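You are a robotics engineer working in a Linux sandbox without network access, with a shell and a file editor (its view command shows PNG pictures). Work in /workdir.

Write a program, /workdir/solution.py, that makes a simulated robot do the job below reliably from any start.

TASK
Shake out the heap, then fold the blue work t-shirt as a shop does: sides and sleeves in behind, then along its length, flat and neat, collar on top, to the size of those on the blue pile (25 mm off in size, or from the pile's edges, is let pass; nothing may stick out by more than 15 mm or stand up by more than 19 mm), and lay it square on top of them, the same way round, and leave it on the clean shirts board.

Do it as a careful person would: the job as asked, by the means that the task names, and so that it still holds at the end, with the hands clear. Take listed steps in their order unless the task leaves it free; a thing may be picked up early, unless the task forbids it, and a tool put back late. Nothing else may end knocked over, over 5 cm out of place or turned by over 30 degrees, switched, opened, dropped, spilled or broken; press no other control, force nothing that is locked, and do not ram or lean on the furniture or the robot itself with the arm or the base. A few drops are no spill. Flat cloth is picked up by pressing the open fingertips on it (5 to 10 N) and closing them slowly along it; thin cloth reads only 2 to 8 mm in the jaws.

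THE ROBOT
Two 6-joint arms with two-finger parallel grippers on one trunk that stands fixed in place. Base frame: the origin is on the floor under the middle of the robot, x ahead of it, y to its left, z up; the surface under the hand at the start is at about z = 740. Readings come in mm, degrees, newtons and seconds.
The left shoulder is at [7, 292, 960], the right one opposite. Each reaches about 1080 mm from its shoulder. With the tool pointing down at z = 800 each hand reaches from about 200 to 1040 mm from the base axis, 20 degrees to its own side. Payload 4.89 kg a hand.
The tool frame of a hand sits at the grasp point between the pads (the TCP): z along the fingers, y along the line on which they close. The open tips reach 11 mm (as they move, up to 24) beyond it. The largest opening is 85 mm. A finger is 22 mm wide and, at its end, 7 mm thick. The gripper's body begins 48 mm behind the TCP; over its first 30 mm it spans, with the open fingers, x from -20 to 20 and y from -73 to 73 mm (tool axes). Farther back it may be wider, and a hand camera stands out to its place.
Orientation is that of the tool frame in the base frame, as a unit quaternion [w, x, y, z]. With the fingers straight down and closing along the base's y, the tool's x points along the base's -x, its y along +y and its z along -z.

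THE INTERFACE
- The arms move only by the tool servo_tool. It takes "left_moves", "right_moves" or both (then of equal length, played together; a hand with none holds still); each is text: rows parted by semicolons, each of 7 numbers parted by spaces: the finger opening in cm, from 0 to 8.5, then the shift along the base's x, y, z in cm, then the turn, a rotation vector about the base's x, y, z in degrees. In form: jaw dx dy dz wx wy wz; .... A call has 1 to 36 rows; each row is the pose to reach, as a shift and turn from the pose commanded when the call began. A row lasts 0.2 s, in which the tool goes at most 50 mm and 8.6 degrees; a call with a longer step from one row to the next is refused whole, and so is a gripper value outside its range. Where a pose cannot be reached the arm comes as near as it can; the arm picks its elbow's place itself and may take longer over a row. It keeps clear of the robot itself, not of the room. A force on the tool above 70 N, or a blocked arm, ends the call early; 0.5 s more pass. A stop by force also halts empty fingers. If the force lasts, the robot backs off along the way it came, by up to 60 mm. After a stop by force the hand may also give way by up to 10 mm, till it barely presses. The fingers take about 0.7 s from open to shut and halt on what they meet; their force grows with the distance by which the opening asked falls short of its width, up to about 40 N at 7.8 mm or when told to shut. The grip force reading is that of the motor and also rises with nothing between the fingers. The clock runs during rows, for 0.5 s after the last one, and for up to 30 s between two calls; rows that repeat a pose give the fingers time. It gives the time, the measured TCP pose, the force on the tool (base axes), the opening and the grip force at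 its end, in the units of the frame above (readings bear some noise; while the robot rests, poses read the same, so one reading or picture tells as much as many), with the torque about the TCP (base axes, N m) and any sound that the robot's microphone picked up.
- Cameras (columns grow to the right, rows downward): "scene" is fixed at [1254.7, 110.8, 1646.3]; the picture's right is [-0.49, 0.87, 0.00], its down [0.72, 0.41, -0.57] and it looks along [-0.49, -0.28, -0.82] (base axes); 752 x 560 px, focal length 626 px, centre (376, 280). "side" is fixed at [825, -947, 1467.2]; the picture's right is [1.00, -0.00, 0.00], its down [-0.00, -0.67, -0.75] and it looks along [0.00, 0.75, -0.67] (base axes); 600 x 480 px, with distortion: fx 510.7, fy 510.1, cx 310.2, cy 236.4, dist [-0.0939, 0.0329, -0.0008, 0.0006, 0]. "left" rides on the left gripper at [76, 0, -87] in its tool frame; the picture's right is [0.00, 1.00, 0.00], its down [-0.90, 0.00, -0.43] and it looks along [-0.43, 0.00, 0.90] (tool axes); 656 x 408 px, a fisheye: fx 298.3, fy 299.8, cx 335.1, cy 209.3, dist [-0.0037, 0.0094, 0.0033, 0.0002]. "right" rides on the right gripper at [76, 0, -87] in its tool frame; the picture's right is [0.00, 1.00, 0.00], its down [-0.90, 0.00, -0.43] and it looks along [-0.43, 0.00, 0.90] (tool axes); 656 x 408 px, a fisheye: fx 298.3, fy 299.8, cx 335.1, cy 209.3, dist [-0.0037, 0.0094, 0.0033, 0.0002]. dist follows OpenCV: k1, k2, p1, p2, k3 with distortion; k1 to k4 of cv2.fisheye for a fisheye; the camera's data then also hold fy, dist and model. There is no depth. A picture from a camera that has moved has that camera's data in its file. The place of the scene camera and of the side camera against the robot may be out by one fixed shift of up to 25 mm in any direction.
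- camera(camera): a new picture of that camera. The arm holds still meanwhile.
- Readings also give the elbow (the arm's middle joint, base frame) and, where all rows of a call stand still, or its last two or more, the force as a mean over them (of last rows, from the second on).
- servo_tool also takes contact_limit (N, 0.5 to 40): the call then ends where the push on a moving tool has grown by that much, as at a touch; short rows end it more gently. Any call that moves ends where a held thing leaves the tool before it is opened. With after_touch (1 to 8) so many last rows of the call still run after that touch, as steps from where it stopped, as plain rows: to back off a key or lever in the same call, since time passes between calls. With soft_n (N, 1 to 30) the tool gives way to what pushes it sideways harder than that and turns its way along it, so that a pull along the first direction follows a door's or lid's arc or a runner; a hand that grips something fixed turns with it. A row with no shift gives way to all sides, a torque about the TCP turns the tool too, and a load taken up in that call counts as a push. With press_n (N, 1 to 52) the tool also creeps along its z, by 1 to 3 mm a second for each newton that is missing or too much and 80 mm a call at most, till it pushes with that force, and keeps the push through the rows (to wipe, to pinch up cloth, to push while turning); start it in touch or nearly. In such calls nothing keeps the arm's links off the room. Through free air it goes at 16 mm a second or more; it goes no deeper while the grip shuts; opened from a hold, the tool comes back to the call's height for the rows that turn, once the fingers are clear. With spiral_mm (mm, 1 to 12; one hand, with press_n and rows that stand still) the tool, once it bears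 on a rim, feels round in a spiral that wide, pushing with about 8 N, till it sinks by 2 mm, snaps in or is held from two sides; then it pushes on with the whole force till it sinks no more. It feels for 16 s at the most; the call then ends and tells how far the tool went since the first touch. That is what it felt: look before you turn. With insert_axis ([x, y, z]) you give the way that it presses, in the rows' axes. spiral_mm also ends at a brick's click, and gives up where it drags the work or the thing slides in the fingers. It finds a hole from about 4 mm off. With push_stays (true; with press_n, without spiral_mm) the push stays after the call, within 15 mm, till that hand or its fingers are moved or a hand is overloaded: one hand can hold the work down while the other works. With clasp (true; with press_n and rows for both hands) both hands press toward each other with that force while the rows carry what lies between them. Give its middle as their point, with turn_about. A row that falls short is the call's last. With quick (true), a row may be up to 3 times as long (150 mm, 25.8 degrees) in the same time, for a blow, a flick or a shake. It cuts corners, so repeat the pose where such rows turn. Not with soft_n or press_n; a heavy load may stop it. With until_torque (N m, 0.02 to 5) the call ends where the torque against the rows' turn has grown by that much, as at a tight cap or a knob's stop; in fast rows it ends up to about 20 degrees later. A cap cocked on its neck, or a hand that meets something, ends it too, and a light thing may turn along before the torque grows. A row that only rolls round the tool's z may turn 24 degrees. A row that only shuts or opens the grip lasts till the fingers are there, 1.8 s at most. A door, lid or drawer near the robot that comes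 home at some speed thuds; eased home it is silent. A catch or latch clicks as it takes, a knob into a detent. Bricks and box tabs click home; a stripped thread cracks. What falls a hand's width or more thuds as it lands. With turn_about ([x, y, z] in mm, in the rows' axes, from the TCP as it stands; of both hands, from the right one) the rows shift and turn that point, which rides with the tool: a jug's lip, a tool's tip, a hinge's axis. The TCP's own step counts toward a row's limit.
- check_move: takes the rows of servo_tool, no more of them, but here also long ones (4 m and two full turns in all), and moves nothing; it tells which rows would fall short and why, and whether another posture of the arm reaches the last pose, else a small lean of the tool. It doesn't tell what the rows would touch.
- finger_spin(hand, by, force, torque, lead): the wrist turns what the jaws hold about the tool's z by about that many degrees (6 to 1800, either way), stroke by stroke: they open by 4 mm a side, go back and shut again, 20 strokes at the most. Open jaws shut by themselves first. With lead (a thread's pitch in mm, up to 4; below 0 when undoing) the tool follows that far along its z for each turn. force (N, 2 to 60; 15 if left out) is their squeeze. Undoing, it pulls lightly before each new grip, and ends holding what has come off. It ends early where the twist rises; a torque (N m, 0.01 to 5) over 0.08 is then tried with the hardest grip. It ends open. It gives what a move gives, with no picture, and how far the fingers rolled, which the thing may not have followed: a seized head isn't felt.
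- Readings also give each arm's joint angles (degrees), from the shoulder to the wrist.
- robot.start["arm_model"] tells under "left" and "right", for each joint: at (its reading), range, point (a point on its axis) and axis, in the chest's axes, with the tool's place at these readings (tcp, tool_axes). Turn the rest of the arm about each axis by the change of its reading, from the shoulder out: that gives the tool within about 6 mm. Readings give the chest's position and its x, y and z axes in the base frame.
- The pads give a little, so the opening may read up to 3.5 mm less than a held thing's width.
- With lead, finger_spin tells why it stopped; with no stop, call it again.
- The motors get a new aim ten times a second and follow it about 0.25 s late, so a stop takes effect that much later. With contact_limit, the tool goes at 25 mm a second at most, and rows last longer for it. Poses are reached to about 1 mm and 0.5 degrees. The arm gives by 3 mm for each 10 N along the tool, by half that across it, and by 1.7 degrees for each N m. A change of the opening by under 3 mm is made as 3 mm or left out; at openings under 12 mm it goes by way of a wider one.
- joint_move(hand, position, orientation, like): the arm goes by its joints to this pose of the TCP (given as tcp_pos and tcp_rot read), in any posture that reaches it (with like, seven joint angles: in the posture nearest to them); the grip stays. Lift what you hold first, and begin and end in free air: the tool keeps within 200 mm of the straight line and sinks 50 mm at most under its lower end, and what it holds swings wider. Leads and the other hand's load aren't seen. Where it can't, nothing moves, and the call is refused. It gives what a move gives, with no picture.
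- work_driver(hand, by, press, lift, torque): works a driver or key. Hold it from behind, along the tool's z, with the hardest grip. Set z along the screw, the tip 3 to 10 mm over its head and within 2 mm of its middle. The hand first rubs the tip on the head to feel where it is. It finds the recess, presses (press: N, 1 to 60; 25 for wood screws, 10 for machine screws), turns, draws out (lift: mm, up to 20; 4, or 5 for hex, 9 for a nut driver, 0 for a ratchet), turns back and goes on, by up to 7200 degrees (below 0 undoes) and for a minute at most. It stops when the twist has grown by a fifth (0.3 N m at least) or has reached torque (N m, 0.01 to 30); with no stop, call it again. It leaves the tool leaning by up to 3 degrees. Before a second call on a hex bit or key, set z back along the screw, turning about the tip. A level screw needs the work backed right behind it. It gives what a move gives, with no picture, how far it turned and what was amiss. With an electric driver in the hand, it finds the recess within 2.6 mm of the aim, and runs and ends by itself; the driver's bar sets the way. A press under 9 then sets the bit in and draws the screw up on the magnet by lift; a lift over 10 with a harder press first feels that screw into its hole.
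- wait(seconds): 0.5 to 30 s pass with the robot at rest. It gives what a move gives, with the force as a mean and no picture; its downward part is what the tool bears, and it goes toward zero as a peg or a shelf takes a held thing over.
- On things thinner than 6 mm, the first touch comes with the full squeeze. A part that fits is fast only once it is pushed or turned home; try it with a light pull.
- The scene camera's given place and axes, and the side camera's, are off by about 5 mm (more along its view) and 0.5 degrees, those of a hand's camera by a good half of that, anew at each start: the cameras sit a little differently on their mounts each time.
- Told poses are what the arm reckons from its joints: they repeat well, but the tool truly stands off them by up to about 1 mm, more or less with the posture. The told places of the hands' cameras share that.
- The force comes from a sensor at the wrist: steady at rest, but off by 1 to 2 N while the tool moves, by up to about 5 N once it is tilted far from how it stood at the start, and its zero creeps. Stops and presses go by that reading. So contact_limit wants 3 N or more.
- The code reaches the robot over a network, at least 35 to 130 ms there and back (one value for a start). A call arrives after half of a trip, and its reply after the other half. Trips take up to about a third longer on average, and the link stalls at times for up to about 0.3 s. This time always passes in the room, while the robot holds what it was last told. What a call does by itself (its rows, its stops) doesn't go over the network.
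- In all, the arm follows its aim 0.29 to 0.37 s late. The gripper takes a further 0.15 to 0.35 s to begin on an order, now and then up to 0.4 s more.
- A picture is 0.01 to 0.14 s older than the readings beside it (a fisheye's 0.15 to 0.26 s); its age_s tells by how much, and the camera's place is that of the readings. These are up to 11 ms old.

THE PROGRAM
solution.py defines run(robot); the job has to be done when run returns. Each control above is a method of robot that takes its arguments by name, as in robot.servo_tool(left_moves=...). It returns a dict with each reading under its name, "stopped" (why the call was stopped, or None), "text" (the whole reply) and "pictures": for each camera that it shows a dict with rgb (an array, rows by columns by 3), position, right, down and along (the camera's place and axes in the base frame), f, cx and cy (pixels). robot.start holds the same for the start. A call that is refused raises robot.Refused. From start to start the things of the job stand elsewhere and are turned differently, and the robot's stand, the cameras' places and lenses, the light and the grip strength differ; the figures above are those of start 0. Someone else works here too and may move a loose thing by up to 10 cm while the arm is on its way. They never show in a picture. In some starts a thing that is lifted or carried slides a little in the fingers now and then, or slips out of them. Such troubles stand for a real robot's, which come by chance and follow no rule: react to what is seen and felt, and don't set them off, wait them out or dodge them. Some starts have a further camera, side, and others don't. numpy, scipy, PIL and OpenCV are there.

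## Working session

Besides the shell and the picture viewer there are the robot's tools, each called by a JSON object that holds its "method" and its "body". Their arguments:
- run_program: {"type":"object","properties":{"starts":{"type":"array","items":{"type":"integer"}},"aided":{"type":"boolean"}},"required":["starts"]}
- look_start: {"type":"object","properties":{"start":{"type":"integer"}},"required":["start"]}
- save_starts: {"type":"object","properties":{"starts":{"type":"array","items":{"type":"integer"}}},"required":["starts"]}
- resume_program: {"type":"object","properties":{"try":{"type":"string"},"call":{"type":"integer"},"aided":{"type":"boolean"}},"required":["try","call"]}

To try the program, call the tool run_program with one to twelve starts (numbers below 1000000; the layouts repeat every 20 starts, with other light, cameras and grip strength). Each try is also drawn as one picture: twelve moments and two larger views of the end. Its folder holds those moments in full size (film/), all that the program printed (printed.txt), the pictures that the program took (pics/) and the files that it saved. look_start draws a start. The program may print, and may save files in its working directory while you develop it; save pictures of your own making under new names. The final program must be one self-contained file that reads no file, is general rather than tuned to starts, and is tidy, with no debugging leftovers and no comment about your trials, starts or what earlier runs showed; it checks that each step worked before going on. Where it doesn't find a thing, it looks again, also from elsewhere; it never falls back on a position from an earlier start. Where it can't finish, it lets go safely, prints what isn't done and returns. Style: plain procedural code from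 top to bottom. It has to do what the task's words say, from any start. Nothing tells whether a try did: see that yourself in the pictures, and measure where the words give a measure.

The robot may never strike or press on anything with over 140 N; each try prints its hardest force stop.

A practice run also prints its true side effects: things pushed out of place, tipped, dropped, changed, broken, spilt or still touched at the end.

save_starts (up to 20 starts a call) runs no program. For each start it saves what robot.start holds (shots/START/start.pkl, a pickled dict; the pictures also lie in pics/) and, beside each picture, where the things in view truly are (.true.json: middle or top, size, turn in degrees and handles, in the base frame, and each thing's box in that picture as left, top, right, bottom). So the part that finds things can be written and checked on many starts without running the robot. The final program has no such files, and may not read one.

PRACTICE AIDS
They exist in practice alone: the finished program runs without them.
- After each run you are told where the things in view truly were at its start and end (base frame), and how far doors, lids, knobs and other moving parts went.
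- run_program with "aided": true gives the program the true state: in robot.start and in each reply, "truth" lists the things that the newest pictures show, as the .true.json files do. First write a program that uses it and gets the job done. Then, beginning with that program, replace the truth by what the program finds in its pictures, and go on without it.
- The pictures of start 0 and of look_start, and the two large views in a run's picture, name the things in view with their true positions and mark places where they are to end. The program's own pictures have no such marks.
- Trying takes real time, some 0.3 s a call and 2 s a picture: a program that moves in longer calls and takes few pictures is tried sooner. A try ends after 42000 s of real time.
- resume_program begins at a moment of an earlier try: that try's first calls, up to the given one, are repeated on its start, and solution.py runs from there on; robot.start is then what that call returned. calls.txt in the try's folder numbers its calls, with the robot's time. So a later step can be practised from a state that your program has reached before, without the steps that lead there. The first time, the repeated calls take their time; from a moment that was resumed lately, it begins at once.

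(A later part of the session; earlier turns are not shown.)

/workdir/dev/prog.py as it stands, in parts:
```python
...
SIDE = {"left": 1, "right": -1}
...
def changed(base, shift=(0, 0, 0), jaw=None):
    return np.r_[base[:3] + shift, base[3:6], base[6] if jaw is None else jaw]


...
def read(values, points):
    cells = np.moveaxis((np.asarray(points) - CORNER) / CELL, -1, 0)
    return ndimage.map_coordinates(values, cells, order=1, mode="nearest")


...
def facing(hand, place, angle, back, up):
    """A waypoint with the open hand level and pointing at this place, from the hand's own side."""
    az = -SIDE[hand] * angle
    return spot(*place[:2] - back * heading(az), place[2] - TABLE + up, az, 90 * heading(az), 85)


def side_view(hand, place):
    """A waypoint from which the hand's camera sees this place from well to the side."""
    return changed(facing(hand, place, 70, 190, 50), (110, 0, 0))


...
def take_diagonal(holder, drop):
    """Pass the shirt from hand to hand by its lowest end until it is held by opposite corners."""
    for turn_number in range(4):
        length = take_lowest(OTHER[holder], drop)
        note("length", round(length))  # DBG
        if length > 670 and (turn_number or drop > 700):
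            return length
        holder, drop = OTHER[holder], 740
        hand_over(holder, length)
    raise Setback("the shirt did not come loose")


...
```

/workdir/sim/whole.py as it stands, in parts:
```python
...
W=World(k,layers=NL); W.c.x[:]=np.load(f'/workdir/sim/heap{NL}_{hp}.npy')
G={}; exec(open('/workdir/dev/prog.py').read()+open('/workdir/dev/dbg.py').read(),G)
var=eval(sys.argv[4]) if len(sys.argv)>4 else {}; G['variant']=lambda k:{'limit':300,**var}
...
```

```bash
cd /workdir; cat dev/mock.py; cat sim/world.py; cat dev/kin.py
```

```text
"""kinematic stand-in: checks rows for step size, reach, table and arm-arm clearance"""
import numpy as np, pickle, copy
from scipy.spatial.transform import Rotation as Rot
SIDE={'left':1,'right':-1}
def skeleton(h,P,R,w):
    B=np.array([60,SIDE[h]*420,960.]); z=R[:,2]; W=P-242*z-B; r=max(np.hypot(*W[:2]),135)
    az=np.arctan2(W[1],W[0])+SIDE[h]*np.arcsin(134/r); e=np.array([np.cos(az),np.sin(az),0]); n=np.array([-e[1],e[0],0])
    a=np.cross(z,n); bend=np.degrees(np.arcsin(min(1,np.linalg.norm(a)))); a/=np.linalg.norm(a); w2=W-100*a
    u,v=w2@e,w2[2]; d=np.hypot(u,v); roll=np.degrees(np.arctan2(R[:,0]@np.cross(a,z),-R[:,0]@a))
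    dd=min(d,816.9); al=np.arctan2(v,u)+np.arccos(np.clip((425**2+dd*dd-392**2)/(2*425*dd),-1,1))
    el=425*(np.cos(al)*e+np.sin(al)*np.array([0,0,1.])); o=-SIDE[h]*n
    caps=[(B+138*o,B+el+138*o,60),(B+el+7*o,B+w2-127*o,48),(B+w2-170*o,B+w2,45),(B+w2-45*a,B+W,45),(B+W-45*z,P-100*z,45),(P-87*z,P-87*z+80*R[:,0],22),
          (P-65*z-R[:,1]*45,P-65*z+R[:,1]*45,22)]+[(P-40*z+s*R[:,1]*(w/2+8),P+5*z+s*R[:,1]*(w/2+4),6) for s in(1,-1)]
    return d,roll,bend,90-np.degrees(al),caps
def pts(caps):
    t=np.linspace(0,1,9)[:,None]
    return np.vstack([a+(b-a)*t for a,b,r in caps]),np.repeat([r for a,b,r in caps],9)
class Refused(Exception): pass
class Mock:
    Refused=Refused
    def __init__(s,k):
        s.start=pickle.load(open(f'/workdir/shots/{k}/start.pkl','rb')); s.t=0; s.n=0; s.k=k
        s.p={h:np.array(s.start[h+'_tcp_pos']) for h in SIDE}; s.R={h:np.diag([-1.,1,-1]) for h in SIDE}; s.w={h:85. for h in SIDE}; s.roll={}
        s.start['truth']=s.truth()
    def truth(s): return []
    def step(s,dt,kw): pass
    def width(s,h): return max(s.w[h],3.)
    def reply(s,stopped=None,pics=None):
        r={'t':round(s.t,2),'stopped':stopped,'text':stopped or 't: 0','pictures':pics or {},'truth':s.truth()}
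        for h in SIDE:
            x,y,z,w=Rot.from_matrix(s.R[h]).as_quat()
            r.update({h+'_tcp_pos':list(s.p[h]),h+'_tcp_rot':[w,x,y,z],h+'_wrist_force':[0,0,0],h+'_width':round(s.width(h),1),h+'_finger_force':5.,h+'_ft_torque':[0,0,0]})
        return r
    def servo_tool(s,**kw):
        s.n+=1; rows={h:np.array([r.split() for r in kw[h+'_moves'].split(';')],float) for h in SIDE if h+'_moves' in kw}
        n=len(next(iter(rows.values()))); assert 1<=n<=36 and all(len(r)==n for r in rows.values()); q=3 if kw.get('quick') else 1
        assert not(kw.get('quick') and kw.get('press_n'))
        p0=copy.deepcopy(s.p); R0=copy.deepcopy(s.R); warn={}; stop=None
        for i in range(n):
            s.prev=(copy.deepcopy(s.p),copy.deepcopy(s.R),dict(s.w))
            for h,r in rows.items():
                p=p0[h]+10*r[i,1:4]; R=Rot.from_rotvec(r[i,4:],degrees=True).as_matrix()@R0[h]; assert 0<=r[i,0]<=8.5
                assert np.linalg.norm(p-s.p[h])<=50*q+.01,('step',s.n,i,h); assert np.degrees(Rot.from_matrix(R@s.R[h].T).magnitude())<=8.6*q,('turn',s.n,i,h)
                s.p[h],s.R[h],s.w[h]=p,R,10*r[i,0]
            P={}
            for h in SIDE:
                d,roll,bend,sh,caps=skeleton(h,s.p[h],s.R[h],s.w[h]); P[h]=pts(caps); c,r=P[h]
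                def W(k,v,big):
                    if (h,k) not in warn or (v>warn[h,k][0])==big: warn[h,k]=(round(float(v)),i)
                if d>812: W('reach',d,True)
                if d<230: W('close',d,False)
                if abs(roll)>172 or abs(roll-s.roll.get(h,roll))>90: W('roll',abs(roll),True)
                s.roll[h]=roll
                if bend<15: W('singular',bend,False)
                gap=np.hypot(np.maximum(585-c[:,0],0),np.maximum(c[:,2]-740,0))-r
                if gap[:-18].min()<8: W('table%d'%(gap[:-18].argmin()//9),gap[:-18].min(),False)
                g=(np.hypot(np.maximum(c[:,0]-170,0),np.maximum(abs(c[:,2]-770)-30,0))-r)[9:]
                if g.min()<20: W('beam',g.min(),False)
            D=np.linalg.norm(P['left'][0][:,None]-P['right'][0][None],axis=2)-P['left'][1][:,None]-P['right'][1][None]
            if D.min()<30: W('arms%d-%d'%tuple(v//9 for v in np.unravel_index(D.argmin(),D.shape)),D.min(),False)
            s.t+=.2; stop=s.step(.2,kw)
            if stop: break
        s.prev=(copy.deepcopy(s.p),copy.deepcopy(s.R),dict(s.w)); s.t+=.5; s.step(.5,{})
        if warn: print('WARN call',s.n,'of',n,'rows',warn,{h:np.round(s.p[h]).tolist() for h in rows})
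        return s.reply(stop)
    def camera(s,camera):
        s.n+=1; return s.reply(pics={camera:s.start['pictures'][camera]})
    def wait(s,seconds):
        s.n+=1; s.t+=seconds; s.step(seconds,{}); return s.reply()
"""stand-in robot with my cloth model and a plain renderer"""
import sys; sys.path[:0]=['/workdir/sim','/workdir/dev']
from cloth import *; from mock import *; from geo import project
import json
TEX=np.zeros((700,800),np.uint8); cv2.putText(TEX,'CHAIR REPAIRS',(310,305),0,.8,255,3); cv2.polylines(TEX,[np.array([[425,150],[420,215],[375,215],[400,215],[400,255],[370,268],[400,255],[430,268]])],0,255,9)
RIB=np.zeros((700,800),np.uint8); cv2.ellipse(RIB,(400,0),(78,72),0,0,180,255,3); cv2.ellipse(RIB,(400,0),(98,92),0,0,180,255,2)
SEAM=np.zeros((700,800),np.uint8)
for g in(1,-1): cv2.line(SEAM,(400+g*208,65),(400+g*237,272),255,2)
def rays(p):
    h,w=p['rgb'].shape[:2]; u,v=np.meshgrid((np.arange(w)-p['cx'])/p['f'],(np.arange(h)-p['cy'])/p.get('fy',p['f']))
    if p.get('model')=='fisheye':
        r=np.hypot(u,v)+1e-9; t=r.copy(); k=p['dist']
        for _ in range(4): q=t*t; t=r/(1+q*(k[0]+q*(k[1]+q*(k[2]+q*k[3]))))
        u,v,z=u/r*np.sin(t),v/r*np.sin(t),np.cos(t)
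    else: z=np.ones_like(u)
    d=u[...,None]*p['right']+v[...,None]*p['down']+z[...,None]*p['along']; return d/np.linalg.norm(d,axis=2,keepdims=True)
def view(eye,at,w=480,h=400,f=520,up=(0,0,1)):
    a=np.subtract(at,eye)*1.; a/=np.linalg.norm(a); r=np.cross(a,up); r/=np.linalg.norm(r)
    return dict(rgb=np.zeros((h,w,3)),position=np.array(eye,float),along=a,right=r,down=np.cross(a,r),f=f,cx=w/2,cy=h/2)
PILE=np.array([(-186,-143),(153,-143),(186,-78),(173,0),(186,78),(153,143),(-186,143)],np.float32)
class World(Mock):
    def __init__(s,k,**kw):
        s.c=Cloth(**kw); s.c.flat((900,0),90); s.grip={h:[] for h in SIDE}; s.F={h:np.zeros(3) for h in SIDE}; s.film=[]; s.every=0; s.still=0; s.all_layers=True
        th=[t for f in('scene','side') for t in(json.load(open(f'/workdir/shots/{k}/pics/000_{f}.true.json'))['things'] if f in pickle.load(open(f'/workdir/shots/{k}/start.pkl','rb'))['pictures'] else [])]
        b=[t for t in th if 'board' in t['name']][0]; s.board=[*b['top'][:2],(b['yaw']+180)%180-90]
        super().__init__(k); s.q={h:s.p[h].copy() for h in SIDE}; s.Q=copy.deepcopy(s.R); s.ww=dict(s.w); s.hist=[]; s.tf=0
    def truth(s):
        c=s.c; P=c.x[:,:3]
        return [dict(name='blue work t-shirt',centre=P.mean(0).tolist(),top_z=int(P[:,2].max()),lies_open=0,neck=c.at(0,13).tolist(),own_corners=[c.at(*p).tolist() for p in[(237,650),(-237,650),(-347,160),(347,160)]])]
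    def width(s,h): return max(s.ww[h],3.) if s.grip[h] else s.ww[h]
    def reply(s,*a,**k):
        r=super().reply(*a,**k)
        for h in SIDE: r[h+'_wrist_force']=list(s.F[h]); r[h+'_finger_force']=38. if s.w[h]<1 else 0.
        return r
    def take(s,h):
        P,R,w=s.q[h],s.Q[h],s.ww[h]; out=[]; tip=P+R[:,2]*(24.2-57+np.sqrt(57**2-(w/2-5)**2)); floor=740
        a=np.radians(s.board[2]); d=tip[:2]-s.board[:2]
        if abs(d@(np.cos(a),np.sin(a)))<186 and abs(d@(-np.sin(a),np.cos(a)))<143: floor=788
        if tip[2]<floor+22:
            for e in(8,-8):
                for f in(0,.8,-.8):
                    o=tip+R[:,1]*f*w/2+R[:,0]*e; o[2]=floor+45; hits=s.c.ray(o,np.array([0,0,-1.]),0,46)
                    for j,(t,i,b) in enumerate(hits):
                        up=s.c.h*(len(hits)-j-.5); out.append([i,b,None,np.array([e,np.sign(f)*(up+3),20-(w*.36+up if f==0 else 0)]),5000 if f==0 else 60])
        else:
            for e in(8,-8):
                for z in(18,0):
                    hits=s.c.ray(P+R[:,0]*e+R[:,2]*z,R[:,1],-w/2,w/2)
                    for j,(t,i,b) in enumerate(hits): out.append([i,b,None,np.array([e,(j-(len(hits)-1)/2)*s.c.h,z]),5000])
        for g in out: g[2]=R.T@(np.array(g[1])@s.c.x[s.c.T[g[0]],:3]-P)
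        s.grip[h]=out; s.w0=getattr(s,'w0',{}); s.w0[h]=w
    def step(s,dt,kw):
        c=s.c; n=round(dt/.003); x,y,a=s.board; c.boxes=c.boxes[:2]+[((x,y,729),a,(198,153,20),.5),((x-8*np.cos(np.radians(a)),y-8*np.sin(np.radians(a)),748),a,(190,147,40),c.mu)]
        p0,R0,_=s.prev; rv={h:Rot.from_matrix(s.R[h]@R0[h].T).as_rotvec() for h in SIDE}; F={h:0 for h in SIDE}
        for i0 in range(0,n,5):
            m=min(5,n-i0); u=(i0+m)/n; Gi=[];Gw=[];A=[];B=[];own=[]
            def spots(h):
                f=min(1,s.ww[h]/s.w0[h]); f=np.array([f,f,1-np.sqrt(1-f*f)]); return np.array([s.q[h]+s.Q[h]@(g[2]*f+g[3]*(1-f)) for g in s.grip[h]])
            for h in SIDE:
                if s.w[h]<s.ww[h]-1 and not s.grip[h] and s.w[h]<12 and s.ww[h]>12: s.take(h)
                if s.w[h]>12 and s.grip[h] and s.ww[h]>8: s.grip[h]=[]; s.still=0
                if s.grip[h]: A+=list(spots(h))
                k=1-np.exp(-m*.003/.09); s.q[h]=s.q[h]+k*(p0[h]+u*(s.p[h]-p0[h])-s.q[h]); aim=cv2.Rodrigues(rv[h]*u)[0]@R0[h]
                s.Q[h]=cv2.Rodrigues(cv2.Rodrigues(aim@s.Q[h].T)[0]*k)[0]@s.Q[h]; s.ww[h]+=np.clip(s.w[h]-s.ww[h],-(60 if s.grip[h] else 120)*m*.003,120*m*.003)
                if s.grip[h]: B+=list(spots(h)); Gi+=[c.T[g[0]] for g in s.grip[h]]; Gw+=[(*g[1],g[4]/c.m) for g in s.grip[h]]; own+=[h]*len(s.grip[h])
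            Gv=(np.array(B)-A)/(m*.003) if A else np.zeros((0,3))
            if abs(Gv).max(initial=0)>1 or np.percentile(abs(c.v),99)>12: s.still=0
            s.still+=m*.003
            if s.still<.4:
                a=(i32(Gi).reshape(-1,3),v4(np.reshape(Gw,(-1,4))),v4(np.reshape(A,(-1,3))),v4(Gv))
                for _ in range(m): f=c.step(*a)
                for h in SIDE: s.F[h]=s.F[h]*.8+.2*f[[o==h for o in own]].sum(0) if own else np.zeros(3)
        if s.every and s.t-s.tf>=s.every-.01: s.tf=s.t; s.film.append((s.t,c.x.copy(),copy.deepcopy(s.q),copy.deepcopy(s.Q),list(s.board)))
    def draw(s,p,frame=None,tint=True):
        c=s.c; _,x,q,Q,board=frame or (0,c.x,s.q,s.Q,s.board); d=rays(p); o=p['position']; H,Wd=d.shape[:2]; im=np.zeros((H,Wd,3),np.float32); im[:]=(190,200,205); zb=np.full((H,Wd),1e5,np.float32)
        def plane(ax,v,col,inside=lambda P:True):
            t=(v-o[ax])/(d[...,ax]+1e-12); m=(t>0)&(t<zb)&inside(o+t[...,None]*d); im[m]=col; zb[m]=t[m]
        plane(2,0,(32,38,62)); plane(0,1400,(195,210,220)); plane(2,740,(150,155,150),lambda P:(abs(P[...,0]-985)<400)&(abs(P[...,1])<760))
        a=np.radians(board[2]); M=np.array([[np.cos(a),-np.sin(a)],[np.sin(a),np.cos(a)]])
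        plane(2,749,(215,170,110),lambda P:(abs((P[...,:2]-board[:2])@M)<(195,150)).all(-1))
        def pile(P):
            l=(P[...,:2]-board[:2])@M+(8,0); v=abs(l[...,1]); return (l[...,0]>-186)&(v<143)&(l[...,0]<np.interp(v,[0,78,143],[173,186,153]))
        for z in(755,766,777): plane(2,z,(25,45,80),pile)
        plane(2,788,(84,116,150),pile)
        uv,ok=project(p,x[:,:3]); P=v4(np.c_[uv,np.where(ok,np.linalg.norm(x[:,:3]-o,axis=1),0)]); N=np.zeros((c.n,3)); tn=np.cross(x[c.T[:,1],:3]-x[c.T[:,0],:3],x[c.T[:,2],:3]-x[c.T[:,0],:3])
        for k in range(3): np.add.at(N,c.T[:,k],tn)
        N/=np.linalg.norm(N,axis=1,keepdims=True)+1e-9; out=aligned((H*Wd,4)); idb=np.full(H*Wd,-1,np.int32); z0=zb.copy()
        raster(P,v4(np.c_[c.uv,abs(N@(.3,.35,.887))]),c.T,len(c.T),zb,out,idb,Wd,H); m=idb>=0; A=out[m]; front=idb[m]%2==0
        col=np.where(front[:,None]|(not tint),(84,116,150),(60,135,130)); ij=(np.clip(A[:,1],0,699).astype(int),np.clip(400-A[:,0],0,799).astype(int))
        outer=front&(c.layer[idb[m]//2]==0); col[outer&(TEX[ij]>0)]=235; col[(outer&(RIB[ij]>0))|(SEAM[ij]>0)]=(45,75,115); im.reshape(-1,3)[m]=col*(.55+.5*A[:,2:3])*(1 if tint or p['along'][2]<-.3 else .6)
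        if tint: u=out[:,:2].reshape(H,Wd,2); im[((cv2.dilate(u,np.ones((2,2)))-cv2.erode(u,np.ones((2,2)))).max(2)>22)&m.reshape(H,Wd)]*=.5
        im=np.clip(im,0,255).astype(np.uint8)
        for h in SIDE:
            for g in(1,-1):
                w=(s.ww[h] if frame is None else 4)/2+4; e,ok=project(p,[q[h]+Q[h]@(0,g*w,20),q[h]+Q[h]@(0,g*(w+8),-48)])
                if ok.all(): cv2.line(im,*[tuple(v) for v in e.astype(int).tolist()],(25,25,25),int(np.clip(12*p['f']/np.linalg.norm(q[h]-o),2,40)))
        return im
    def servo_tool(s,**kw):
        if not kw.get('clasp'): return super().servo_tool(**kw)
        r=np.array([r.split() for r in kw['left_moves'].split(';')],float); piv=s.p['right']+kw['turn_about']; a=np.radians(s.board[2]); l=np.array([-np.sin(a),np.cos(a),0])
        p0={h:s.p[h]-l*((s.p[h]+24*s.R[h][:,2]-[*s.board[:2],0])@l-SIDE[h]*161) for h in SIDE}; print('clasp gaps',[round(float((s.p[h]-p0[h])@l*SIDE[h]),1) for h in SIDE]); out={}
        for h in SIDE: out[h+'_moves']='; '.join(' '.join(map(str,(0,*(piv+10*q[1:4]+Rot.from_rotvec(q[4:],degrees=True).apply(p0[h]-piv)-s.p[h])/10,*q[4:]))) for q in r)
        on=np.median(s.c.x[:,2])>775; st=s.step; s.step=lambda *a:None; Mock.servo_tool(s,**out); del s.step; s.q=copy.deepcopy(s.p); s.Q=copy.deepcopy(s.R)
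        M=Rot.from_rotvec(r[-1,4:],degrees=True); s.board=[*(piv+10*r[-1,1:4]+M.apply([*s.board[:2],piv[2]]-piv))[:2],s.board[2]+r[-1,6]]
        if on: s.c.x[:,:3]=piv+10*r[-1,1:4]+M.apply(s.c.x[:,:3]-piv)
        return s.reply()
    def camera(s,camera):
        s.n+=1; p=dict(s.start['pictures'][camera])
        if camera in SIDE:
            R=s.Q[camera]; p.update(position=s.q[camera]+R@(76,0,-87),right=R[:,1],down=R@(-.903,0,-.43),along=R@(-.43,0,.903))
        p['rgb']=cv2.GaussianBlur(s.draw(p,tint=False),(0,0),.8); return s.reply(pics={camera:p})
    def shots(s,frame=None,kinds='tf'):
        V={'t':view((850,200,2400),(850,200,740),f=760,w=520,h=340,up=(1,0,0)),'f':view((-1200,200,1500),(650,200,1100),f=760,w=520,h=340),'s':view((750,2300,1250),(750,200,1000),f=1000,w=520,h=340),'p':view((760,-245,2000),(760,-245,788),f=900,w=520,h=340,up=(0,1,0))}
        return [s.draw(V[k],frame)[:,:,::-1].copy() for k in kinds]
def f_(p): return p['f']
import numpy as np, pickle
from scipy.spatial.transform import Rotation as Rot
S=pickle.load(open('/workdir/shots/0/start.pkl','rb')); AM=S['arm_model']; CH=np.array([0,0,960.])
J=[0,1,3,4,5,6]
def fk(hand,q):
    m=AM[hand]; R=np.eye(3); t=np.zeros(3); axes=[];pts=[]
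    for k,j in enumerate(J):
        a=np.array(m['axis'][j]); p=np.array(m['point'][j]); a=a/np.linalg.norm(a)
        axes.append(R@a); pts.append(R@p+t+CH)
        Q=Rot.from_rotvec(a*np.radians(q[k]-m['at'][j])).as_matrix()
        t=R@(p-Q@p)+t; R=R@Q
    return R@np.array(m['tcp'])+t+CH, R@np.array(m['tool_axes']).T, np.array(axes),np.array(pts)
def ik(hand,P,R,q=None,n=60):
    m=AM[hand]; lo=np.array([m['range'][j][0] for j in J]); hi=np.array([m['range'][j][1] for j in J])
    q=np.array([m['at'][j] for j in J]) if q is None else np.array(q,float)
    for _ in range(n):
        p,r,ax,pt=fk(hand,q)
        e=np.r_[(P-p)/300,Rot.from_matrix(R@r.T).as_rotvec()]
        if np.linalg.norm(e)<1e-3: break
        Jm=np.vstack([np.cross(ax,p-pt).T/300,ax.T])
        dq=Jm.T@np.linalg.solve(Jm@Jm.T+1e-3*np.eye(6),e)
        dq*=min(1,0.3/np.abs(dq).max())
        q=np.clip(q+np.degrees(dq),lo,hi)
    return q,np.linalg.norm(e)<5e-3
def ori(tilt=0,az=0,roll=0):
    R=np.diag([-1.,1,-1])@Rot.from_euler('z',roll,degrees=True).as_matrix()
    return Rot.from_euler('z',az,degrees=True).as_matrix()@Rot.from_euler('y',-tilt,degrees=True).as_matrix()@R
if __name__=='__main__':
    for h in('left','right'):
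        print(np.round(fk(h,[0,0,90,90,90,0])[3]),fk(h,[0,0,90,90,90,0])[0])
    for z in (750,800,1100,1400,1700):
      for tilt in (0,20,30,45,60,75,90):
        r=1200;q=None
        best=0
        for r in range(450,1200,5):
            q2,ok=ik('left',np.array([60+r,420,z]),ori(tilt),q)
            if ok: q=q2;best=r
            elif best: break
        print(z,tilt,best,end=' | ')
      print()
```

```bash
cd /workdir; python3 - <<'E'
s=open('dev/prog.py').read()
s=s.replace("return changed(facing(hand, place, 70, 190, 50), (110, 0, 0))","return changed(facing(hand, place, 48, 0, 50), (45, 200 * SIDE[hand], 0))")
s=s.replace("if length > 670 and","if length > 610 and")
open('dev/prog.py','w').write(s)
E
(timeout 560 python3 sim/whole.py 0 0 > /tmp/o0.txt 2>&1 &  timeout 560 python3 sim/whole.py 9 1 > /tmp/o1.txt 2>&1; wait); cat /tmp/o0.txt /tmp/o1.txt; cut -c1-220 /tmp/w/0_start0/log.txt | grep -v '^ *T \|photo'
```

```text
Traceback (most recent call last):
  File "<string>", line 908, in run
  File "<string>", line 859, in run
  File "<string>", line 694, in shake_out
Setback: the collar did not come to light

t 133 board [ 945. -379.   14.] along -69.0 182.0 across 295.0 857.0 top 1078.0
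Traceback (most recent call last):
  File "<string>", line 908, in run
  File "<string>", line 859, in run
  File "<string>", line 683, in shake_out
  File "<string>", line 632, in take_diagonal
Setback: the shirt did not come loose

t 85 board [ 919. -438.  -12.] along -449.0 -274.0 across 298.0 546.0 top 1407.0
      0_start0 {'limit': 300} 09:05:28
  1 [    9s t=2.1] survey>move {'quick': True} l:[560,480,440,0,20,0] F[0.0,0.0,0.0] w85.0 g0 r:[560,-150,460,0,18,0] F[0.0,0.0,0.0] w85.0 g0
  3 [    9s t=4.0] measure_pile>over_pile>move {'quick': True} l:[560,480,440,0,20,0] F[0.0,0.0,0.0] w85.0 g0 r:[805,-390,400,90,0,0] F[0.0,0.0,0.0] w85.0 g0
  5 [   10s t=5.3] measure_pile>over_pile>move {'quick': True} l:[560,480,440,0,20,0] F[0.0,0.0,0.0] w85.0 g0 r:[900,-390,400,90,10,0] F[0.0,0.0,0.0] w85.0 g0
      pile 40.0 [ 939.  -379.6] 14.0 378 292
      pile 40.0 [ 937.6 -379. ] 14.0 379 292
      pile 48.59928198580811 [ 936.5 -381.2] 14.0 371 287
      pile 48.59928198580811 [ 936.8 -380.8] 14.0 372 286
      pile 47.26386841118663 [ 936.5 -380.9] 14.0 372 287
      edge 585.0 top 47.26386841118663 clear -173.38686794441034
  7 [   11s t=8.2] shake_out>grab_heap>move {'quick': True} l:[955,155,75,-16,6,-2] F[0.0,0.0,0.0] w40.0 g0 r:[605,-380,440,0,20,0] F[0.0,0.0,0.0] w85.0 g0
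  8 [   11s t=9.9] shake_out>grab_heap>work_jaws  l:[955,155,75,-16,6,-2] F[0.0,0.0,0.0] w0.0 g38 r:[605,-380,440,0,20,0] F[0.0,0.0,0.0] w85.0 g0
  9 [   11s t=12.0] shake_out>grab_heap>move {'quick': True} l:[955,155,35,-16,5,-1] F[0.0,0.0,0.0] w40.0 g0 r:[605,-380,440,0,20,0] F[0.0,0.0,0.0] w85.0 g0
 10 [   17s t=13.7] shake_out>grab_heap>work_jaws  l:[955,155,35,-16,5,-1] F[-0.0,-0.1,-0.0] w3.0 g38 r:[605,-380,440,0,20,0] F[0.0,0.0,0.0] w85.0 g0
 11 [   23s t=15.0] shake_out>move {'quick': True} l:[955,155,255,-16,14,-4] F[-0.1,-0.1,-0.9] w3.0 g38 r:[605,-380,440,0,20,0] F[0.0,0.0,0.0] w85.0 g0
 12 [   30s t=17.3] take_diagonal>take_lowest>move {'quick': True} l:[645,100,730,-45,28,-15] F[-0.1,-0.0,-1.6] w3.0 g38 r:[690,-170,310,48,60,67] F[0.0,0.0,0.0] w85.0 g0
 13 [   35s t=19.0] take_diagonal>take_lowest>shake {'quick': True} l:[645,100,730,-45,28,-15] F[0.0,0.0,-1.7] w3.0 g38 r:[690,-170,310,48,60,67] F[0.0,0.0,0.0] w85.0 g0
 14 [   40s t=20.5] take_diagonal>take_lowest>move {'quick': True} l:[645,100,730,-45,28,-15] F[0.0,0.0,-1.7] w3.0 g38 r:[690,-100,310,48,60,67] F[0.0,0.0,0.0] w85.0 g0
      ends [[622.0, 102.0, 924.0], [614.0, 103.0, 924.0]]
 17 [   45s t=22.6] take_diagonal>take_lowest>move {'quick': True} l:[645,100,751,-45,31,-17] F[0.0,-0.0,-1.7] w3.0 g38 r:[690,-100,240,48,60,67] F[0.0,0.0,0.0] w85.0 g0
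      ends [[658.0, 99.0, 927.0], [650.0, 99.0, 927.0]]
 20 [   51s t=24.8] take_diagonal>take_lowest>move {'quick': True} l:[645,100,751,-45,31,-17] F[-0.0,-0.0,-1.7] w3.0 g38 r:[515,2,241,35,74,52] F[0.0,0.0,0.0] w85.0 g0
      ends [[664.0, 84.0, 928.0], [663.0, 86.0, 928.0]]
      end [651.  77. 927.] share 0.95
 23 [   57s t=26.9] take_diagonal>take_lowest>move  l:[645,100,751,-45,31,-17] F[0.0,0.0,-1.7] w3.0 g38 r:[667,89,211,35,74,52] F[0.0,0.0,0.0] w85.0 g0
 24 [   62s t=28.6] take_diagonal>take_lowest>work_jaws  l:[645,100,751,-45,31,-17] F[-0.0,0.0,-1.7] w3.0 g38 r:[667,89,210,35,74,52] F[0.0,-0.0,0.1] w3.0 g38
      length 541
 25 [   71s t=31.2] take_diagonal>hand_over>move {'quick': True} l:[645,241,451,-60,0,0] F[0.0,-0.2,-0.5] w3.0 g38 r:[645,-100,640,45,15,8] F[0.0,0.2,-1.2] w3.0 g38
 26 [   74s t=32.5] take_diagonal>hand_over>let_go  l:[645,241,521,-60,0,0] F[0.0,-0.0,-0.0] w85.0 g0 r:[645,-100,640,45,15,8] F[0.0,0.2,-1.6] w3.0 g38
 27 [   79s t=34.2] take_diagonal>take_lowest>move {'quick': True} l:[690,170,240,-48,60,-67] F[0.0,-0.0,-0.0] w85.0 g0 r:[645,-100,930,45,59,32] F[0.0,0.0,-1.6] w3.0 g38
 28 [   85s t=36.0] take_diagonal>take_lowest>shake {'quick': True} l:[690,170,240,-48,60,-67] F[0.0,-0.0,-0.0] w85.0 g0 r:[645,-100,930,45,59,32] F[-0.0,-0.0,-1.6] w3.0 g38
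 29 [   89s t=37.9] take_diagonal>take_lowest>move {'quick': True} l:[690,100,240,-48,60,-67] F[0.0,-0.0,-0.0] w85.0 g0 r:[645,-100,930,45,59,32] F[-0.0,0.0,-1.7] w3.0 g38
      ends [[658.0, -99.0, 1039.0], [658.0, -99.0, 1032.0]]
 32 [   95s t=40.3] take_diagonal>take_lowest>move {'quick': True} l:[690,100,330,-48,60,-67] F[0.0,-0.0,-0.0] w85.0 g0 r:[645,-100,930,45,59,32] F[-0.0,0.0,-1.7] w3.0 g38
      ends [[654.0, -99.0, 1027.0], [645.0, -100.0, 1012.0]]
 35 [  102s t=42.5] take_diagonal>take_lowest>move {'quick': True} l:[510,-2,334,-35,74,-52] F[0.0,-0.0,-0.0] w85.0 g0 r:[645,-100,930,45,59,32] F[0.0,0.0,-1.7] w3.0 g38
      ends [[662.0, -81.0, 1016.0], [663.0, -80.0, 1011.0]]
      end [ 646.  -71. 1012.] share 0.93
 38 [  108s t=44.6] take_diagonal>take_lowest>move  l:[662,-82,296,-35,74,-52] F[0.0,-0.0,-0.0] w85.0 g0 r:[645,-100,930,45,59,32] F[-0.0,0.0,-1.7] w3.0 g38
 39 [  114s t=46.3] take_diagonal>take_lowest>work_jaws  l:[662,-82,296,-35,74,-52] F[-0.0,-0.0,0.0] w3.0 g38 r:[645,-100,930,45,59,32] F[0.0,0.0,-1.7] w3.0 g38
      length 635
 40 [  127s t=49.0] shake_out>lay_diagonal>move {'quick': True} l:[625,520,540,-90,0,0] F[0.0,-1.0,-0.7] w3.0 g38 r:[625,-90,540,90,0,0] F[0.0,0.9,-0.9] w3.0 g38
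 41 [  132s t=50.7] shake_out>lay_diagonal>shake {'quick': True} l:[625,520,540,-90,0,0] F[-0.0,-1.0,-0.7] w3.0 g38 r:[625,-90,540,90,0,0] F[-0.0,1.0,-1.0] w3.0 g38
 42 [  144s t=54.4] shake_out>lay_diagonal>move  l:[990,520,45,-90,6,1] F[-0.0,-0.2,-0.1] w3.0 g38 r:[990,-90,45,90,16,6] F[-0.0,0.1,-0.2] w3.0 g38
 43 [  148s t=55.7] shake_out>lay_diagonal>let_go  l:[990,520,45,-90,6,1] F[-0.0,-0.2,-0.1] w3.0 g38 r:[978,-94,88,90,16,6] F[-0.0,0.0,-0.0] w40.0 g0
 44 [  150s t=58.2] shake_out>see_shirt>move {'quick': True} l:[990,520,45,-90,6,1] F[-0.0,-0.2,-0.1] w3.0 g38 r:[605,130,440,0,20,0] F[-0.0,0.0,-0.0] w85.0 g0
      collar [939. 487. -47.] error 4.79
 46 [  151s t=60.5] shake_out>pinch>move {'quick': True} l:[990,520,45,-90,6,1] F[-0.0,-0.2,-0.1] w3.0 g38 r:[747,163,1,40,0,0] F[-0.0,0.0,-0.0] w50.0 g0
 47 [  157s t=63.6] shake_out>pinch>work_jaws {'press_n': 7} l:[990,520,45,-90,6,1] F[-0.0,-0.2,-0.1] w3.0 g38 r:[747,163,1,40,0,0] F[0.0,-0.0,-0.0] w3.0 g38
 48 [  160s t=64.9] shake_out>let_go  l:[986,519,90,-90,6,1] F[-0.0,-0.0,-0.0] w85.0 g0 r:[747,163,1,40,0,0] F[0.0,-0.0,-0.0] w3.0 g38
 49 [  165s t=67.0] shake_out>move {'quick': True} l:[605,500,440,0,20,0] F[-0.0,-0.0,-0.0] w85.0 g0 r:[747,83,301,40,2,2] F[0.2,0.1,-0.7] w3.0 g38
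 50 [  172s t=69.7] take_diagonal>take_lowest>move {'quick': True} l:[690,170,240,-48,60,-67] F[-0.0,-0.0,-0.0] w85.0 g0 r:[645,-100,930,45,59,32] F[-0.1,-0.1,-1.8] w3.0 g38
 51 [  176s t=71.4] take_diagonal>take_lowest>shake {'quick': True} l:[690,170,240,-48,60,-67] F[-0.0,-0.0,-0.0] w85.0 g0 r:[645,-100,930,45,59,32] F[0.0,0.0,-1.6] w3.0 g38
 52 [  181s t=73.3] take_diagonal>take_lowest>move {'quick': True} l:[690,100,240,-48,60,-67] F[-0.0,-0.0,-0.0] w85.0 g0 r:[645,-100,930,45,59,32] F[-0.0,0.0,-1.7] w3.0 g38
      ends [[681.0, -96.0, 967.0], [688.0, -96.0, 962.0]]
 55 [  186s t=75.3] take_diagonal>take_lowest>move {'quick': True} l:[545,2,279,-35,74,-52] F[-0.0,-0.0,-0.0] w85.0 g0 r:[645,-100,930,45,59,32] F[0.0,-0.0,-1.7] w3.0 g38
      ends [[718.0, -48.0, 973.0], [720.0, -45.0, 983.0]]
      end [667. -24. 971.] share 0.8
 58 [  191s t=77.4] take_diagonal>take_lowest>move  l:[683,-36,255,-35,74,-52] F[-0.0,-0.0,-0.0] w85.0 g0 r:[645,-100,930,45,59,32] F[-0.0,0.0,-1.7] w3.0 g38
 59 [  195s t=79.1] take_diagonal>take_lowest>work_jaws  l:[683,-36,255,-35,74,-52] F[-0.0,-0.0,0.1] w3.0 g38 r:[645,-100,930,45,59,32] F[0.0,0.0,-1.8] w3.0 g38
      length 679
 60 [  201s t=81.8] shake_out>lay_diagonal>move {'quick': True} l:[625,564,540,-90,0,0] F[-0.0,-0.9,-0.9] w3.0 g38 r:[625,-90,540,90,0,0] F[-0.0,0.9,-0.8] w3.0 g38
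 61 [  204s t=83.5] shake_out>lay_diagonal>shake {'quick': True} l:[625,564,540,-90,0,0] F[-0.0,-0.9,-0.9] w3.0 g38 r:[625,-90,540,90,0,0] F[-0.0,0.9,-0.8] w3.0 g38
 62 [  212s t=87.2] shake_out>lay_diagonal>move  l:[990,564,45,-90,7,1] F[-0.0,-0.1,-0.1] w3.0 g38 r:[990,-90,45,90,16,6] F[-0.1,0.3,-0.1] w3.0 g38
 63 [  215s t=88.5] shake_out>lay_diagonal>let_go  l:[990,564,45,-90,7,1] F[-0.0,-0.1,-0.1] w3.0 g38 r:[978,-94,88,90,16,6] F[-0.0,0.0,-0.0] w40.0 g0
 64 [  217s t=91.0] shake_out>see_shirt>move {'quick': True} l:[990,564,45,-90,7,1] F[-0.0,-0.1,-0.1] w3.0 g38 r:[605,130,440,0,20,0] F[-0.0,0.0,-0.0] w85.0 g0
      collar [1046.  497.  173.] error 3.43
 66 [  218s t=93.3] shake_out>pinch>move {'quick': True} l:[990,564,45,-90,7,1] F[-0.0,-0.1,-0.1] w3.0 g38 r:[754,284,5,45,12,12] F[-0.0,0.0,-0.0] w50.0 g0
 67 [  221s t=96.4] shake_out>pinch>work_jaws {'press_n': 7} l:[990,564,45,-90,7,1] F[-0.0,-0.1,-0.1] w3.0 g38 r:[755,284,5,45,12,12] F[0.0,0.0,-0.0] w3.0 g38
 68 [  224s t=97.7] shake_out>let_go  l:[985,564,90,-90,7,1] F[-0.0,-0.0,-0.0] w85.0 g0 r:[755,284,5,45,12,12] F[0.0,0.0,-0.0] w3.0 g38
 69 [  229s t=99.8] shake_out>move {'quick': True} l:[605,500,440,0,20,0] F[-0.0,-0.0,-0.0] w85.0 g0 r:[755,204,305,45,13,13] F[0.1,0.0,-0.6] w3.0 g38
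 70 [  236s t=102.5] take_diagonal>take_lowest>move {'quick': True} l:[690,170,240,-48,60,-67] F[-0.0,-0.0,-0.0] w85.0 g0 r:[645,-100,930,45,59,32] F[-0.1,-0.0,-1.6] w3.0 g38
 71 [  240s t=104.2] take_diagonal>take_lowest>shake {'quick': True} l:[690,170,240,-48,60,-67] F[-0.0,-0.0,-0.0] w85.0 g0 r:[645,-100,930,45,59,32] F[0.0,0.0,-1.6] w3.0 g38
 72 [  244s t=106.1] take_diagonal>take_lowest>move {'quick': True} l:[690,100,240,-48,60,-67] F[-0.0,-0.0,-0.0] w85.0 g0 r:[645,-100,930,45,59,32] F[0.0,0.0,-1.7] w3.0 g38
      ends [[614.0, -103.0, 1002.0], [583.0, -106.0, 999.0]]
 75 [  250s t=108.5] take_diagonal>take_lowest>move {'quick': True} l:[459,-7,315,-35,74,-52] F[-0.0,-0.0,-0.0] w85.0 g0 r:[645,-100,930,45,59,32] F[0.0,0.0,-1.7] w3.0 g38
      ends [[620.0, -74.0, 984.0], [610.0, -88.0, 984.0]]
      end [600. -73. 984.] share 0.94
 78 [  255s t=110.8] take_diagonal>take_lowest>move  l:[617,-84,268,-35,74,-52] F[-0.0,-0.0,-0.0] w85.0 g0 r:[645,-100,930,45,59,32] F[-0.0,-0.0,-1.7] w3.0 g38
 79 [  259s t=112.5] take_diagonal>take_lowest>work_jaws  l:[617,-84,268,-35,74,-52] F[0.0,-0.0,0.1] w3.0 g38 r:[645,-100,930,45,59,32] F[-0.0,0.0,-1.8] w3.0 g38
      length 663
 80 [  266s t=115.4] shake_out>lay_diagonal>move {'quick': True} l:[625,548,540,-90,0,0] F[0.0,-0.9,-0.9] w3.0 g38 r:[625,-90,540,90,0,0] F[-0.0,0.9,-0.7] w3.0 g38
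 81 [  269s t=117.1] shake_out>lay_diagonal>shake {'quick': True} l:[625,548,540,-90,0,0] F[0.0,-0.9,-0.9] w3.0 g38 r:[625,-90,540,90,0,0] F[-0.0,0.9,-0.8] w3.0 g38
 82 [  277s t=120.8] shake_out>lay_diagonal>move  l:[990,548,45,-90,6,1] F[0.0,-0.1,-0.0] w3.0 g38 r:[990,-90,45,90,16,6] F[-0.0,0.2,-0.1] w3.0 g38
 83 [  280s t=122.1] shake_out>lay_diagonal>let_go  l:[990,548,45,-90,6,1] F[0.0,-0.1,-0.0] w3.0 g38 r:[978,-94,88,90,16,6] F[-0.0,0.0,-0.0] w40.0 g0
 84 [  280s t=124.6] shake_out>see_shirt>move {'quick': True} l:[990,548,45,-90,6,1] F[0.0,-0.1,-0.0] w3.0 g38 r:[605,130,440,0,20,0] F[-0.0,0.0,-0.0] w85.0 g0
      collar [883. 503. -59.] error 2.47
 86 [  281s t=126.9] shake_out>pinch>move {'quick': True} l:[990,548,45,-90,6,1] F[0.0,-0.1,-0.0] w3.0 g38 r:[773,199,3,41,5,5] F[-0.0,0.0,-0.0] w50.0 g0
 87 [  285s t=130.0] shake_out>pinch>work_jaws {'press_n': 7} l:[990,548,45,-90,6,1] F[0.0,-0.1,-0.1] w3.0 g38 r:[773,199,3,41,5,5] F[0.0,0.1,-0.1] w3.0 g38
 88 [  288s t=131.3] shake_out>let_go  l:[985,547,90,-90,6,1] F[0.0,-0.0,-0.0] w85.0 g0 r:[773,199,3,41,5,5] F[0.0,0.1,-0.1] w3.0 g38
 89 [  294s t=133.4] shake_out>move {'quick': True} l:[605,500,440,0,20,0] F[0.0,-0.0,-0.0] w85.0 g0 r:[773,119,303,41,8,7] F[0.1,0.1,-0.8] w3.0 g38
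      Traceback (most recent call last):
  File "<string>", line 908, in run
  File "<string>", line 859, in run
  File "<string>", line 694, in shake_out
Setback: the collar did not come to light

      end 09:10:21 cpu 253.2
```

View /workdir/v/m0.png

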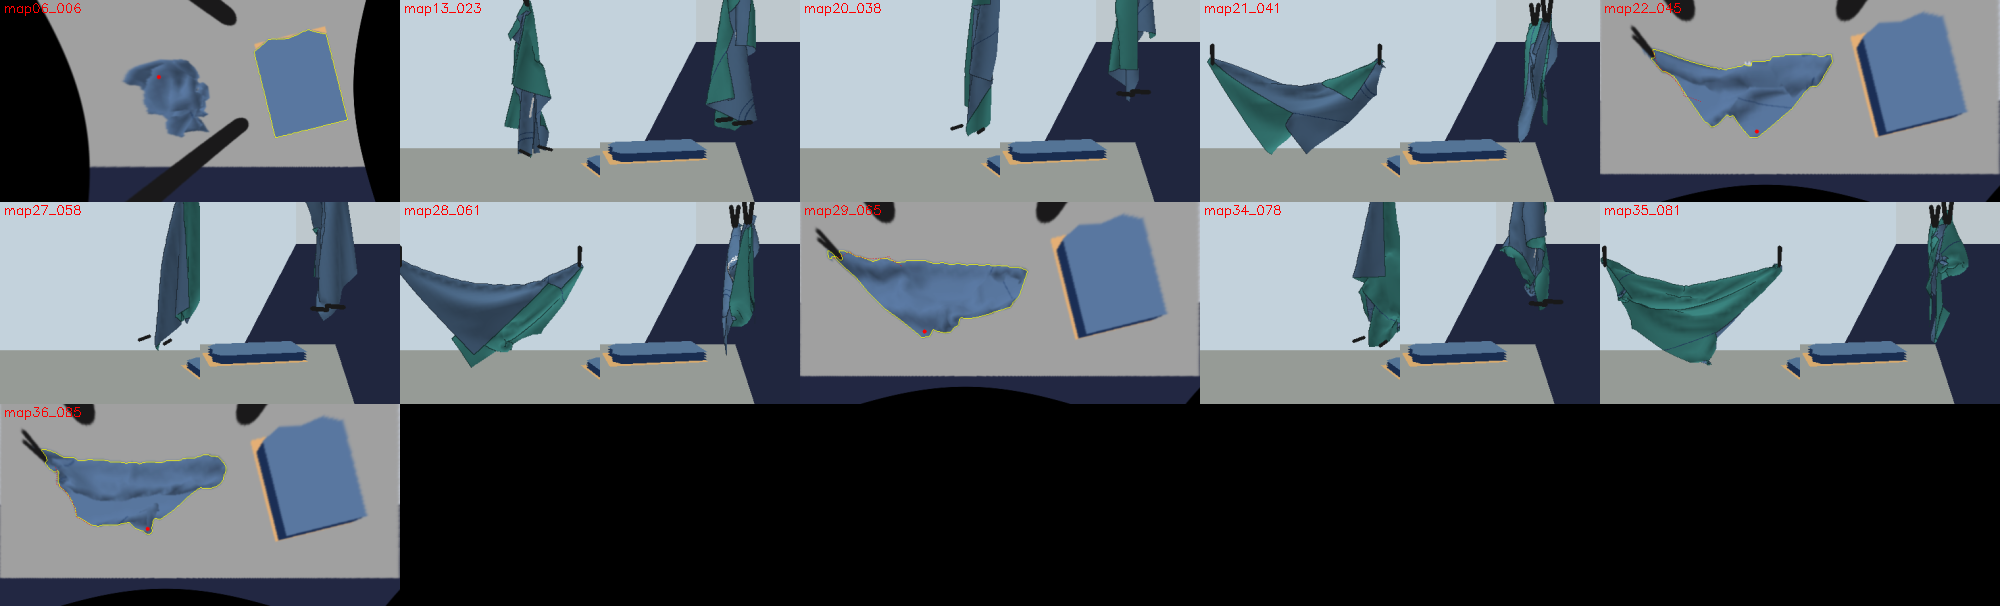

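```bash
cd /workdir; grep 'length\|end \[' /tmp/w/1_start9/log.txt; ls runs runs/006_start0 runs/006_start0/pics | head -80; cat dev/e4.py
```

```text
      end [668. 112. 969.] share 1.04
      length 480
      end [ 621.  -66. 1177.] share 0.92
      length 469
      end [ 658.  130. 1199.] share 1.07
      length 450
      end [ 665. -111. 1230.] share 1.03
      length 418
runs:
002_start0
003_start1
003_start2
003_start3
003_start4
004_start2
004_start5
005_start8
006_start0
006_start1
006_start10
006_start11
006_start2
006_start3
006_start4
006_start5
006_start6
006_start7
006_start8
006_start9

runs/006_start0:
calls.txt
film
film.png
log.txt
pics
printed.txt
solution.py

runs/006_start0/pics:
000_left.json
000_left.png
000_right.json
000_right.png
000_scene.json
000_scene.png
000_side.json
000_side.png
007_right.json
007_right.png
009_right.json
009_right.png
011_right.json
011_right.png
014_right.json
014_right.png
019_left.json
019_left.png
021_left.json
021_left.png
024_left.json
024_left.png
027_left.json
027_left.png
031_left.json
031_left.png
032_right.json
032_right.png
033_scene.json
033_scene.png
034_side.json
034_side.png
038_right.json
038_right.png
039_left.json
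039_left.png
040_scene.json
040_scene.png
041_side.json
041_side.png
044_right.json
044_right.png
048_right.json
048_right.png
053_left.json
053_left.png
054_right.json
054_right.png
def corners(): return np.array(truth()['own_corners'],float)
def hang_pose(h,z): return V(580,SIDE[h]*150,z),ori(np.interp(z,[1300,1800],[70,105]),-SIDE[h]*15)
def look_pose(g):
    s=SIDE[g]; return V(565,s*110,930),ori(90,-s*48),8.5
def shut(h,k):
    if k%3==0: jaws([0],h)
    elif k%3==1: jaws([0]*6,h,creep=0.3)
    else: jaws([0]*5,h,creep=1.0)
def take_lowest(g,k):
    h=OTHER[g]; snap(g); c=corners(); tip=c[c[:,2].argmin()]
    lift=max(0,870-tip[2]); lift=min(lift,1850-pos(h)[2]); tip=tip+Z*lift; R=ori(90,-SIDE[g]*45); d=R[:,2]
    go('near',step=60,hold=1,**{g:(tip-d*130+Z*25,R),h:(pos(h)+Z*lift,)})
    snap(g); c=corners(); tip=c[c[:,2].argmin()]; note('tip',c[:,2].argmin(),tip)
    go('reach',step=40,**{g:(tip+Z*25+d*5,R)})
    snap(g); shut(g,k); snap(g)
    return c[:,2].argmin(),np.linalg.norm(pos(h)-pos(g))
def swap(g,L):
    h=OTHER[g]; s=SIDE[h]
    go('swap',step=70,**{g:[(V(600,s*20,1100),),(V(580,-s*100,1400),ori(90,s*20)),(None,),hang_pose(g,1800)],
       h:[(V(600,s*(20+.5*L),1100+.65*L),ori(80,-s*10)),(V(620,s*(.75*L-100),1300),ori(60,-s*10)),(pos(h)*0+V(620,s*(.75*L-100),1301),None,8.5),(V(560,s*(.75*L-20),1250),ori(70,-s*20))]})
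    shake([g],[0,0,-120],2)
    go('look',step=70,hold=2,**{h:look_pose(h)})
def lay_diagonal(L):
    D=L-25; yr=min(-100,770-D); yl=yr+D
    go('spread',step=70,left=[(V(600,330,1050),ori(80,-20)),(V(560,yl,1450),ori(70,-10))],right=[(V(570,-150,1650),ori(90,15)),(V(560,yr,1450),ori(70,20))])
    shake(HANDS,[0,0,-100],2,rest=2); snap('left','right','scene','side')
    drop=1450-corners()[:,2].min(); note('drop',drop,'D',D)
    z0=TABLE+drop
    go('lay',step=45,left=[(V(590,yl,z0+10),),(V(690,yl,z0-60),),(V(980,yl,z0-350),ori(55,10)),(V(990,yl-30,850),ori(45,10))],right=[(V(590,yr,z0+10),),(V(690,yr,z0-60),),(V(980,yr,z0-350),ori(55,20)),(V(990,yr+30,850),ori(45,20))])
    go('let go',step=60,right=[(pos('right')+Z*2,None,8.5),(pos('right')+Z*4,),(pos('right')+V(-40,-60,100),),(V(750,-100,1150),ori(25,15)),(V(600,200,1200),ori(20,20))])
    snap('right','left','scene','side')
def pinch_pose(h,p,ridge,w,turn_after=0):
    best=None
    for tilt in (0,10,-10,20,-20,30,-30,40,-40):
        for az in (ridge,ridge+180):
            R=ori(tilt,az); t=np.radians(tilt); P=V(p[0],p[1],TABLE+11*abs(np.sin(t)))-R[:,2]*tip_len(w)
            if tilt>30 or not(reaches(h,P,R) and reaches(h,P+Z*70,R)): continue
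            cost=abs(tilt)*10+abs(arm(h,P,R)[1]-turn_after)
            if best is None or cost<best[0]: best=(cost,P,R)
    return best[1:]
def pinch(targets,w=40,force=7):
    go('over',step=70,**{h:[((pos(h)+P)/2*[1,1,0]+Z*max(950,(pos(h)[2]+P[2])/2),),(P+Z*70,R,w/10)] for h,(P,R) in targets.items()})
    go('down',step=35,**{h:(P+Z*3,) for h,(P,R) in targets.items()})
    snap(*targets)
    jaws([w/10]*3+[w/10*.75,w/10*.5,w/10*.25,0,0,0],*targets,press_n=force)
    go('raise',step=35,**{h:(P+Z*65,) for h,(P,R) in targets.items()})
    snap(*targets)
def run(robot):
    begin(robot); k=which(robot); note('start',k,time.strftime('%H:%M:%S'))
    rs=np.random.RandomState(k); c=np.array(truth()['centre']); p=c+[*rs.uniform(-35,35,2),0]; p[2]=rs.uniform(835,865)
    go('down',left=[([p[0],p[1],950],ori(15,-15),3.5),(p,)],right=[(V(560,-300,1050),ori(45,25)),look_pose('right')])
    shut('left',k)
    go('lift',step=70,left=[(p+V(-40,20,250),ori(35,-15)),hang_pose('left',1550)])
    shake(['left'],[0,0,-120],2,rest=3)
    i,L=take_lowest('right',k); swap('right',L)
    for attempt in range(2):
        i,L=take_lowest('left',k); lay_diagonal(L); c=corners(); neck=np.array(truth()['neck'])
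        s=2+int(c[2:,0].argmin()); tip=c[s]; along=unit((neck-tip)*[1,1,0])
        if i<2: break
        if attempt: return
        pinch({'right':pinch_pose('right',tip+along*15+X*15,azim(along),40)})
        swap('right',600)
    inward=np.cross(Z,along); inward*=np.sign(inward@(pos('left')-tip))
    P,R=pinch_pose('right',tip+along*np.linalg.norm(neck-tip)*.45+inward*5,azim(inward),40,-45); pinch({'right':(P,R)})
    R2=turn(Z,90-azim(inward))@R; R2=ori(0,azim(-R2[:,0])); 
    go('side',step=60,left=[(V(800,680,1100),ori(55,-20)),(V(600,680,1480),ori(70,-20))],right=[(V(680,120,1100),turn(Y,-30)@R2),(V(600,40,1480),turn(Y,-55)@R2)])
    for _ in range(3):
        f0=S.last['right_wrist_force'][1]; go('taut',step=20,hold=1,left=(pos('left')+Y*20,))
        if S.last['right_wrist_force'][1]-f0>1.5: break
    shake(HANDS,[0,0,-80],2,rest=2); snap('left','right','scene','side')
    c=corners(); drop=1480-c[:2,2].min(); z0=TABLE+drop; yl=pos('left')[1]; note('drop',drop)
    go('lay',step=45,left=[(V(560,yl,z0+130),),(V(680,yl,z0-20),),(V(1000,yl,z0-340),ori(55,0)),(V(1030,yl,850),ori(45,0))],right=[(V(560,40,z0+130),),(V(680,40,z0-20),),(V(960,40,z0-340),turn(Y,-60)@R2),(V(970,40,850),turn(Y,-55)@R2)])
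    go('let go',step=60,left=[(pos('left')+Z*2,None,8.5),(pos('left')+Z*4,),(pos('left')+V(-30,40,120),),(V(650,550,1250),ori(20,0))],right=[(pos('right')+Z*2,None,8.5),(pos('right')+Z*4,),(pos('right')+V(-30,-40,120),),(V(650,100,1250),ori(20,10))])
    snap('left','right','scene','side'); note(time.strftime('%H:%M:%S'))
```

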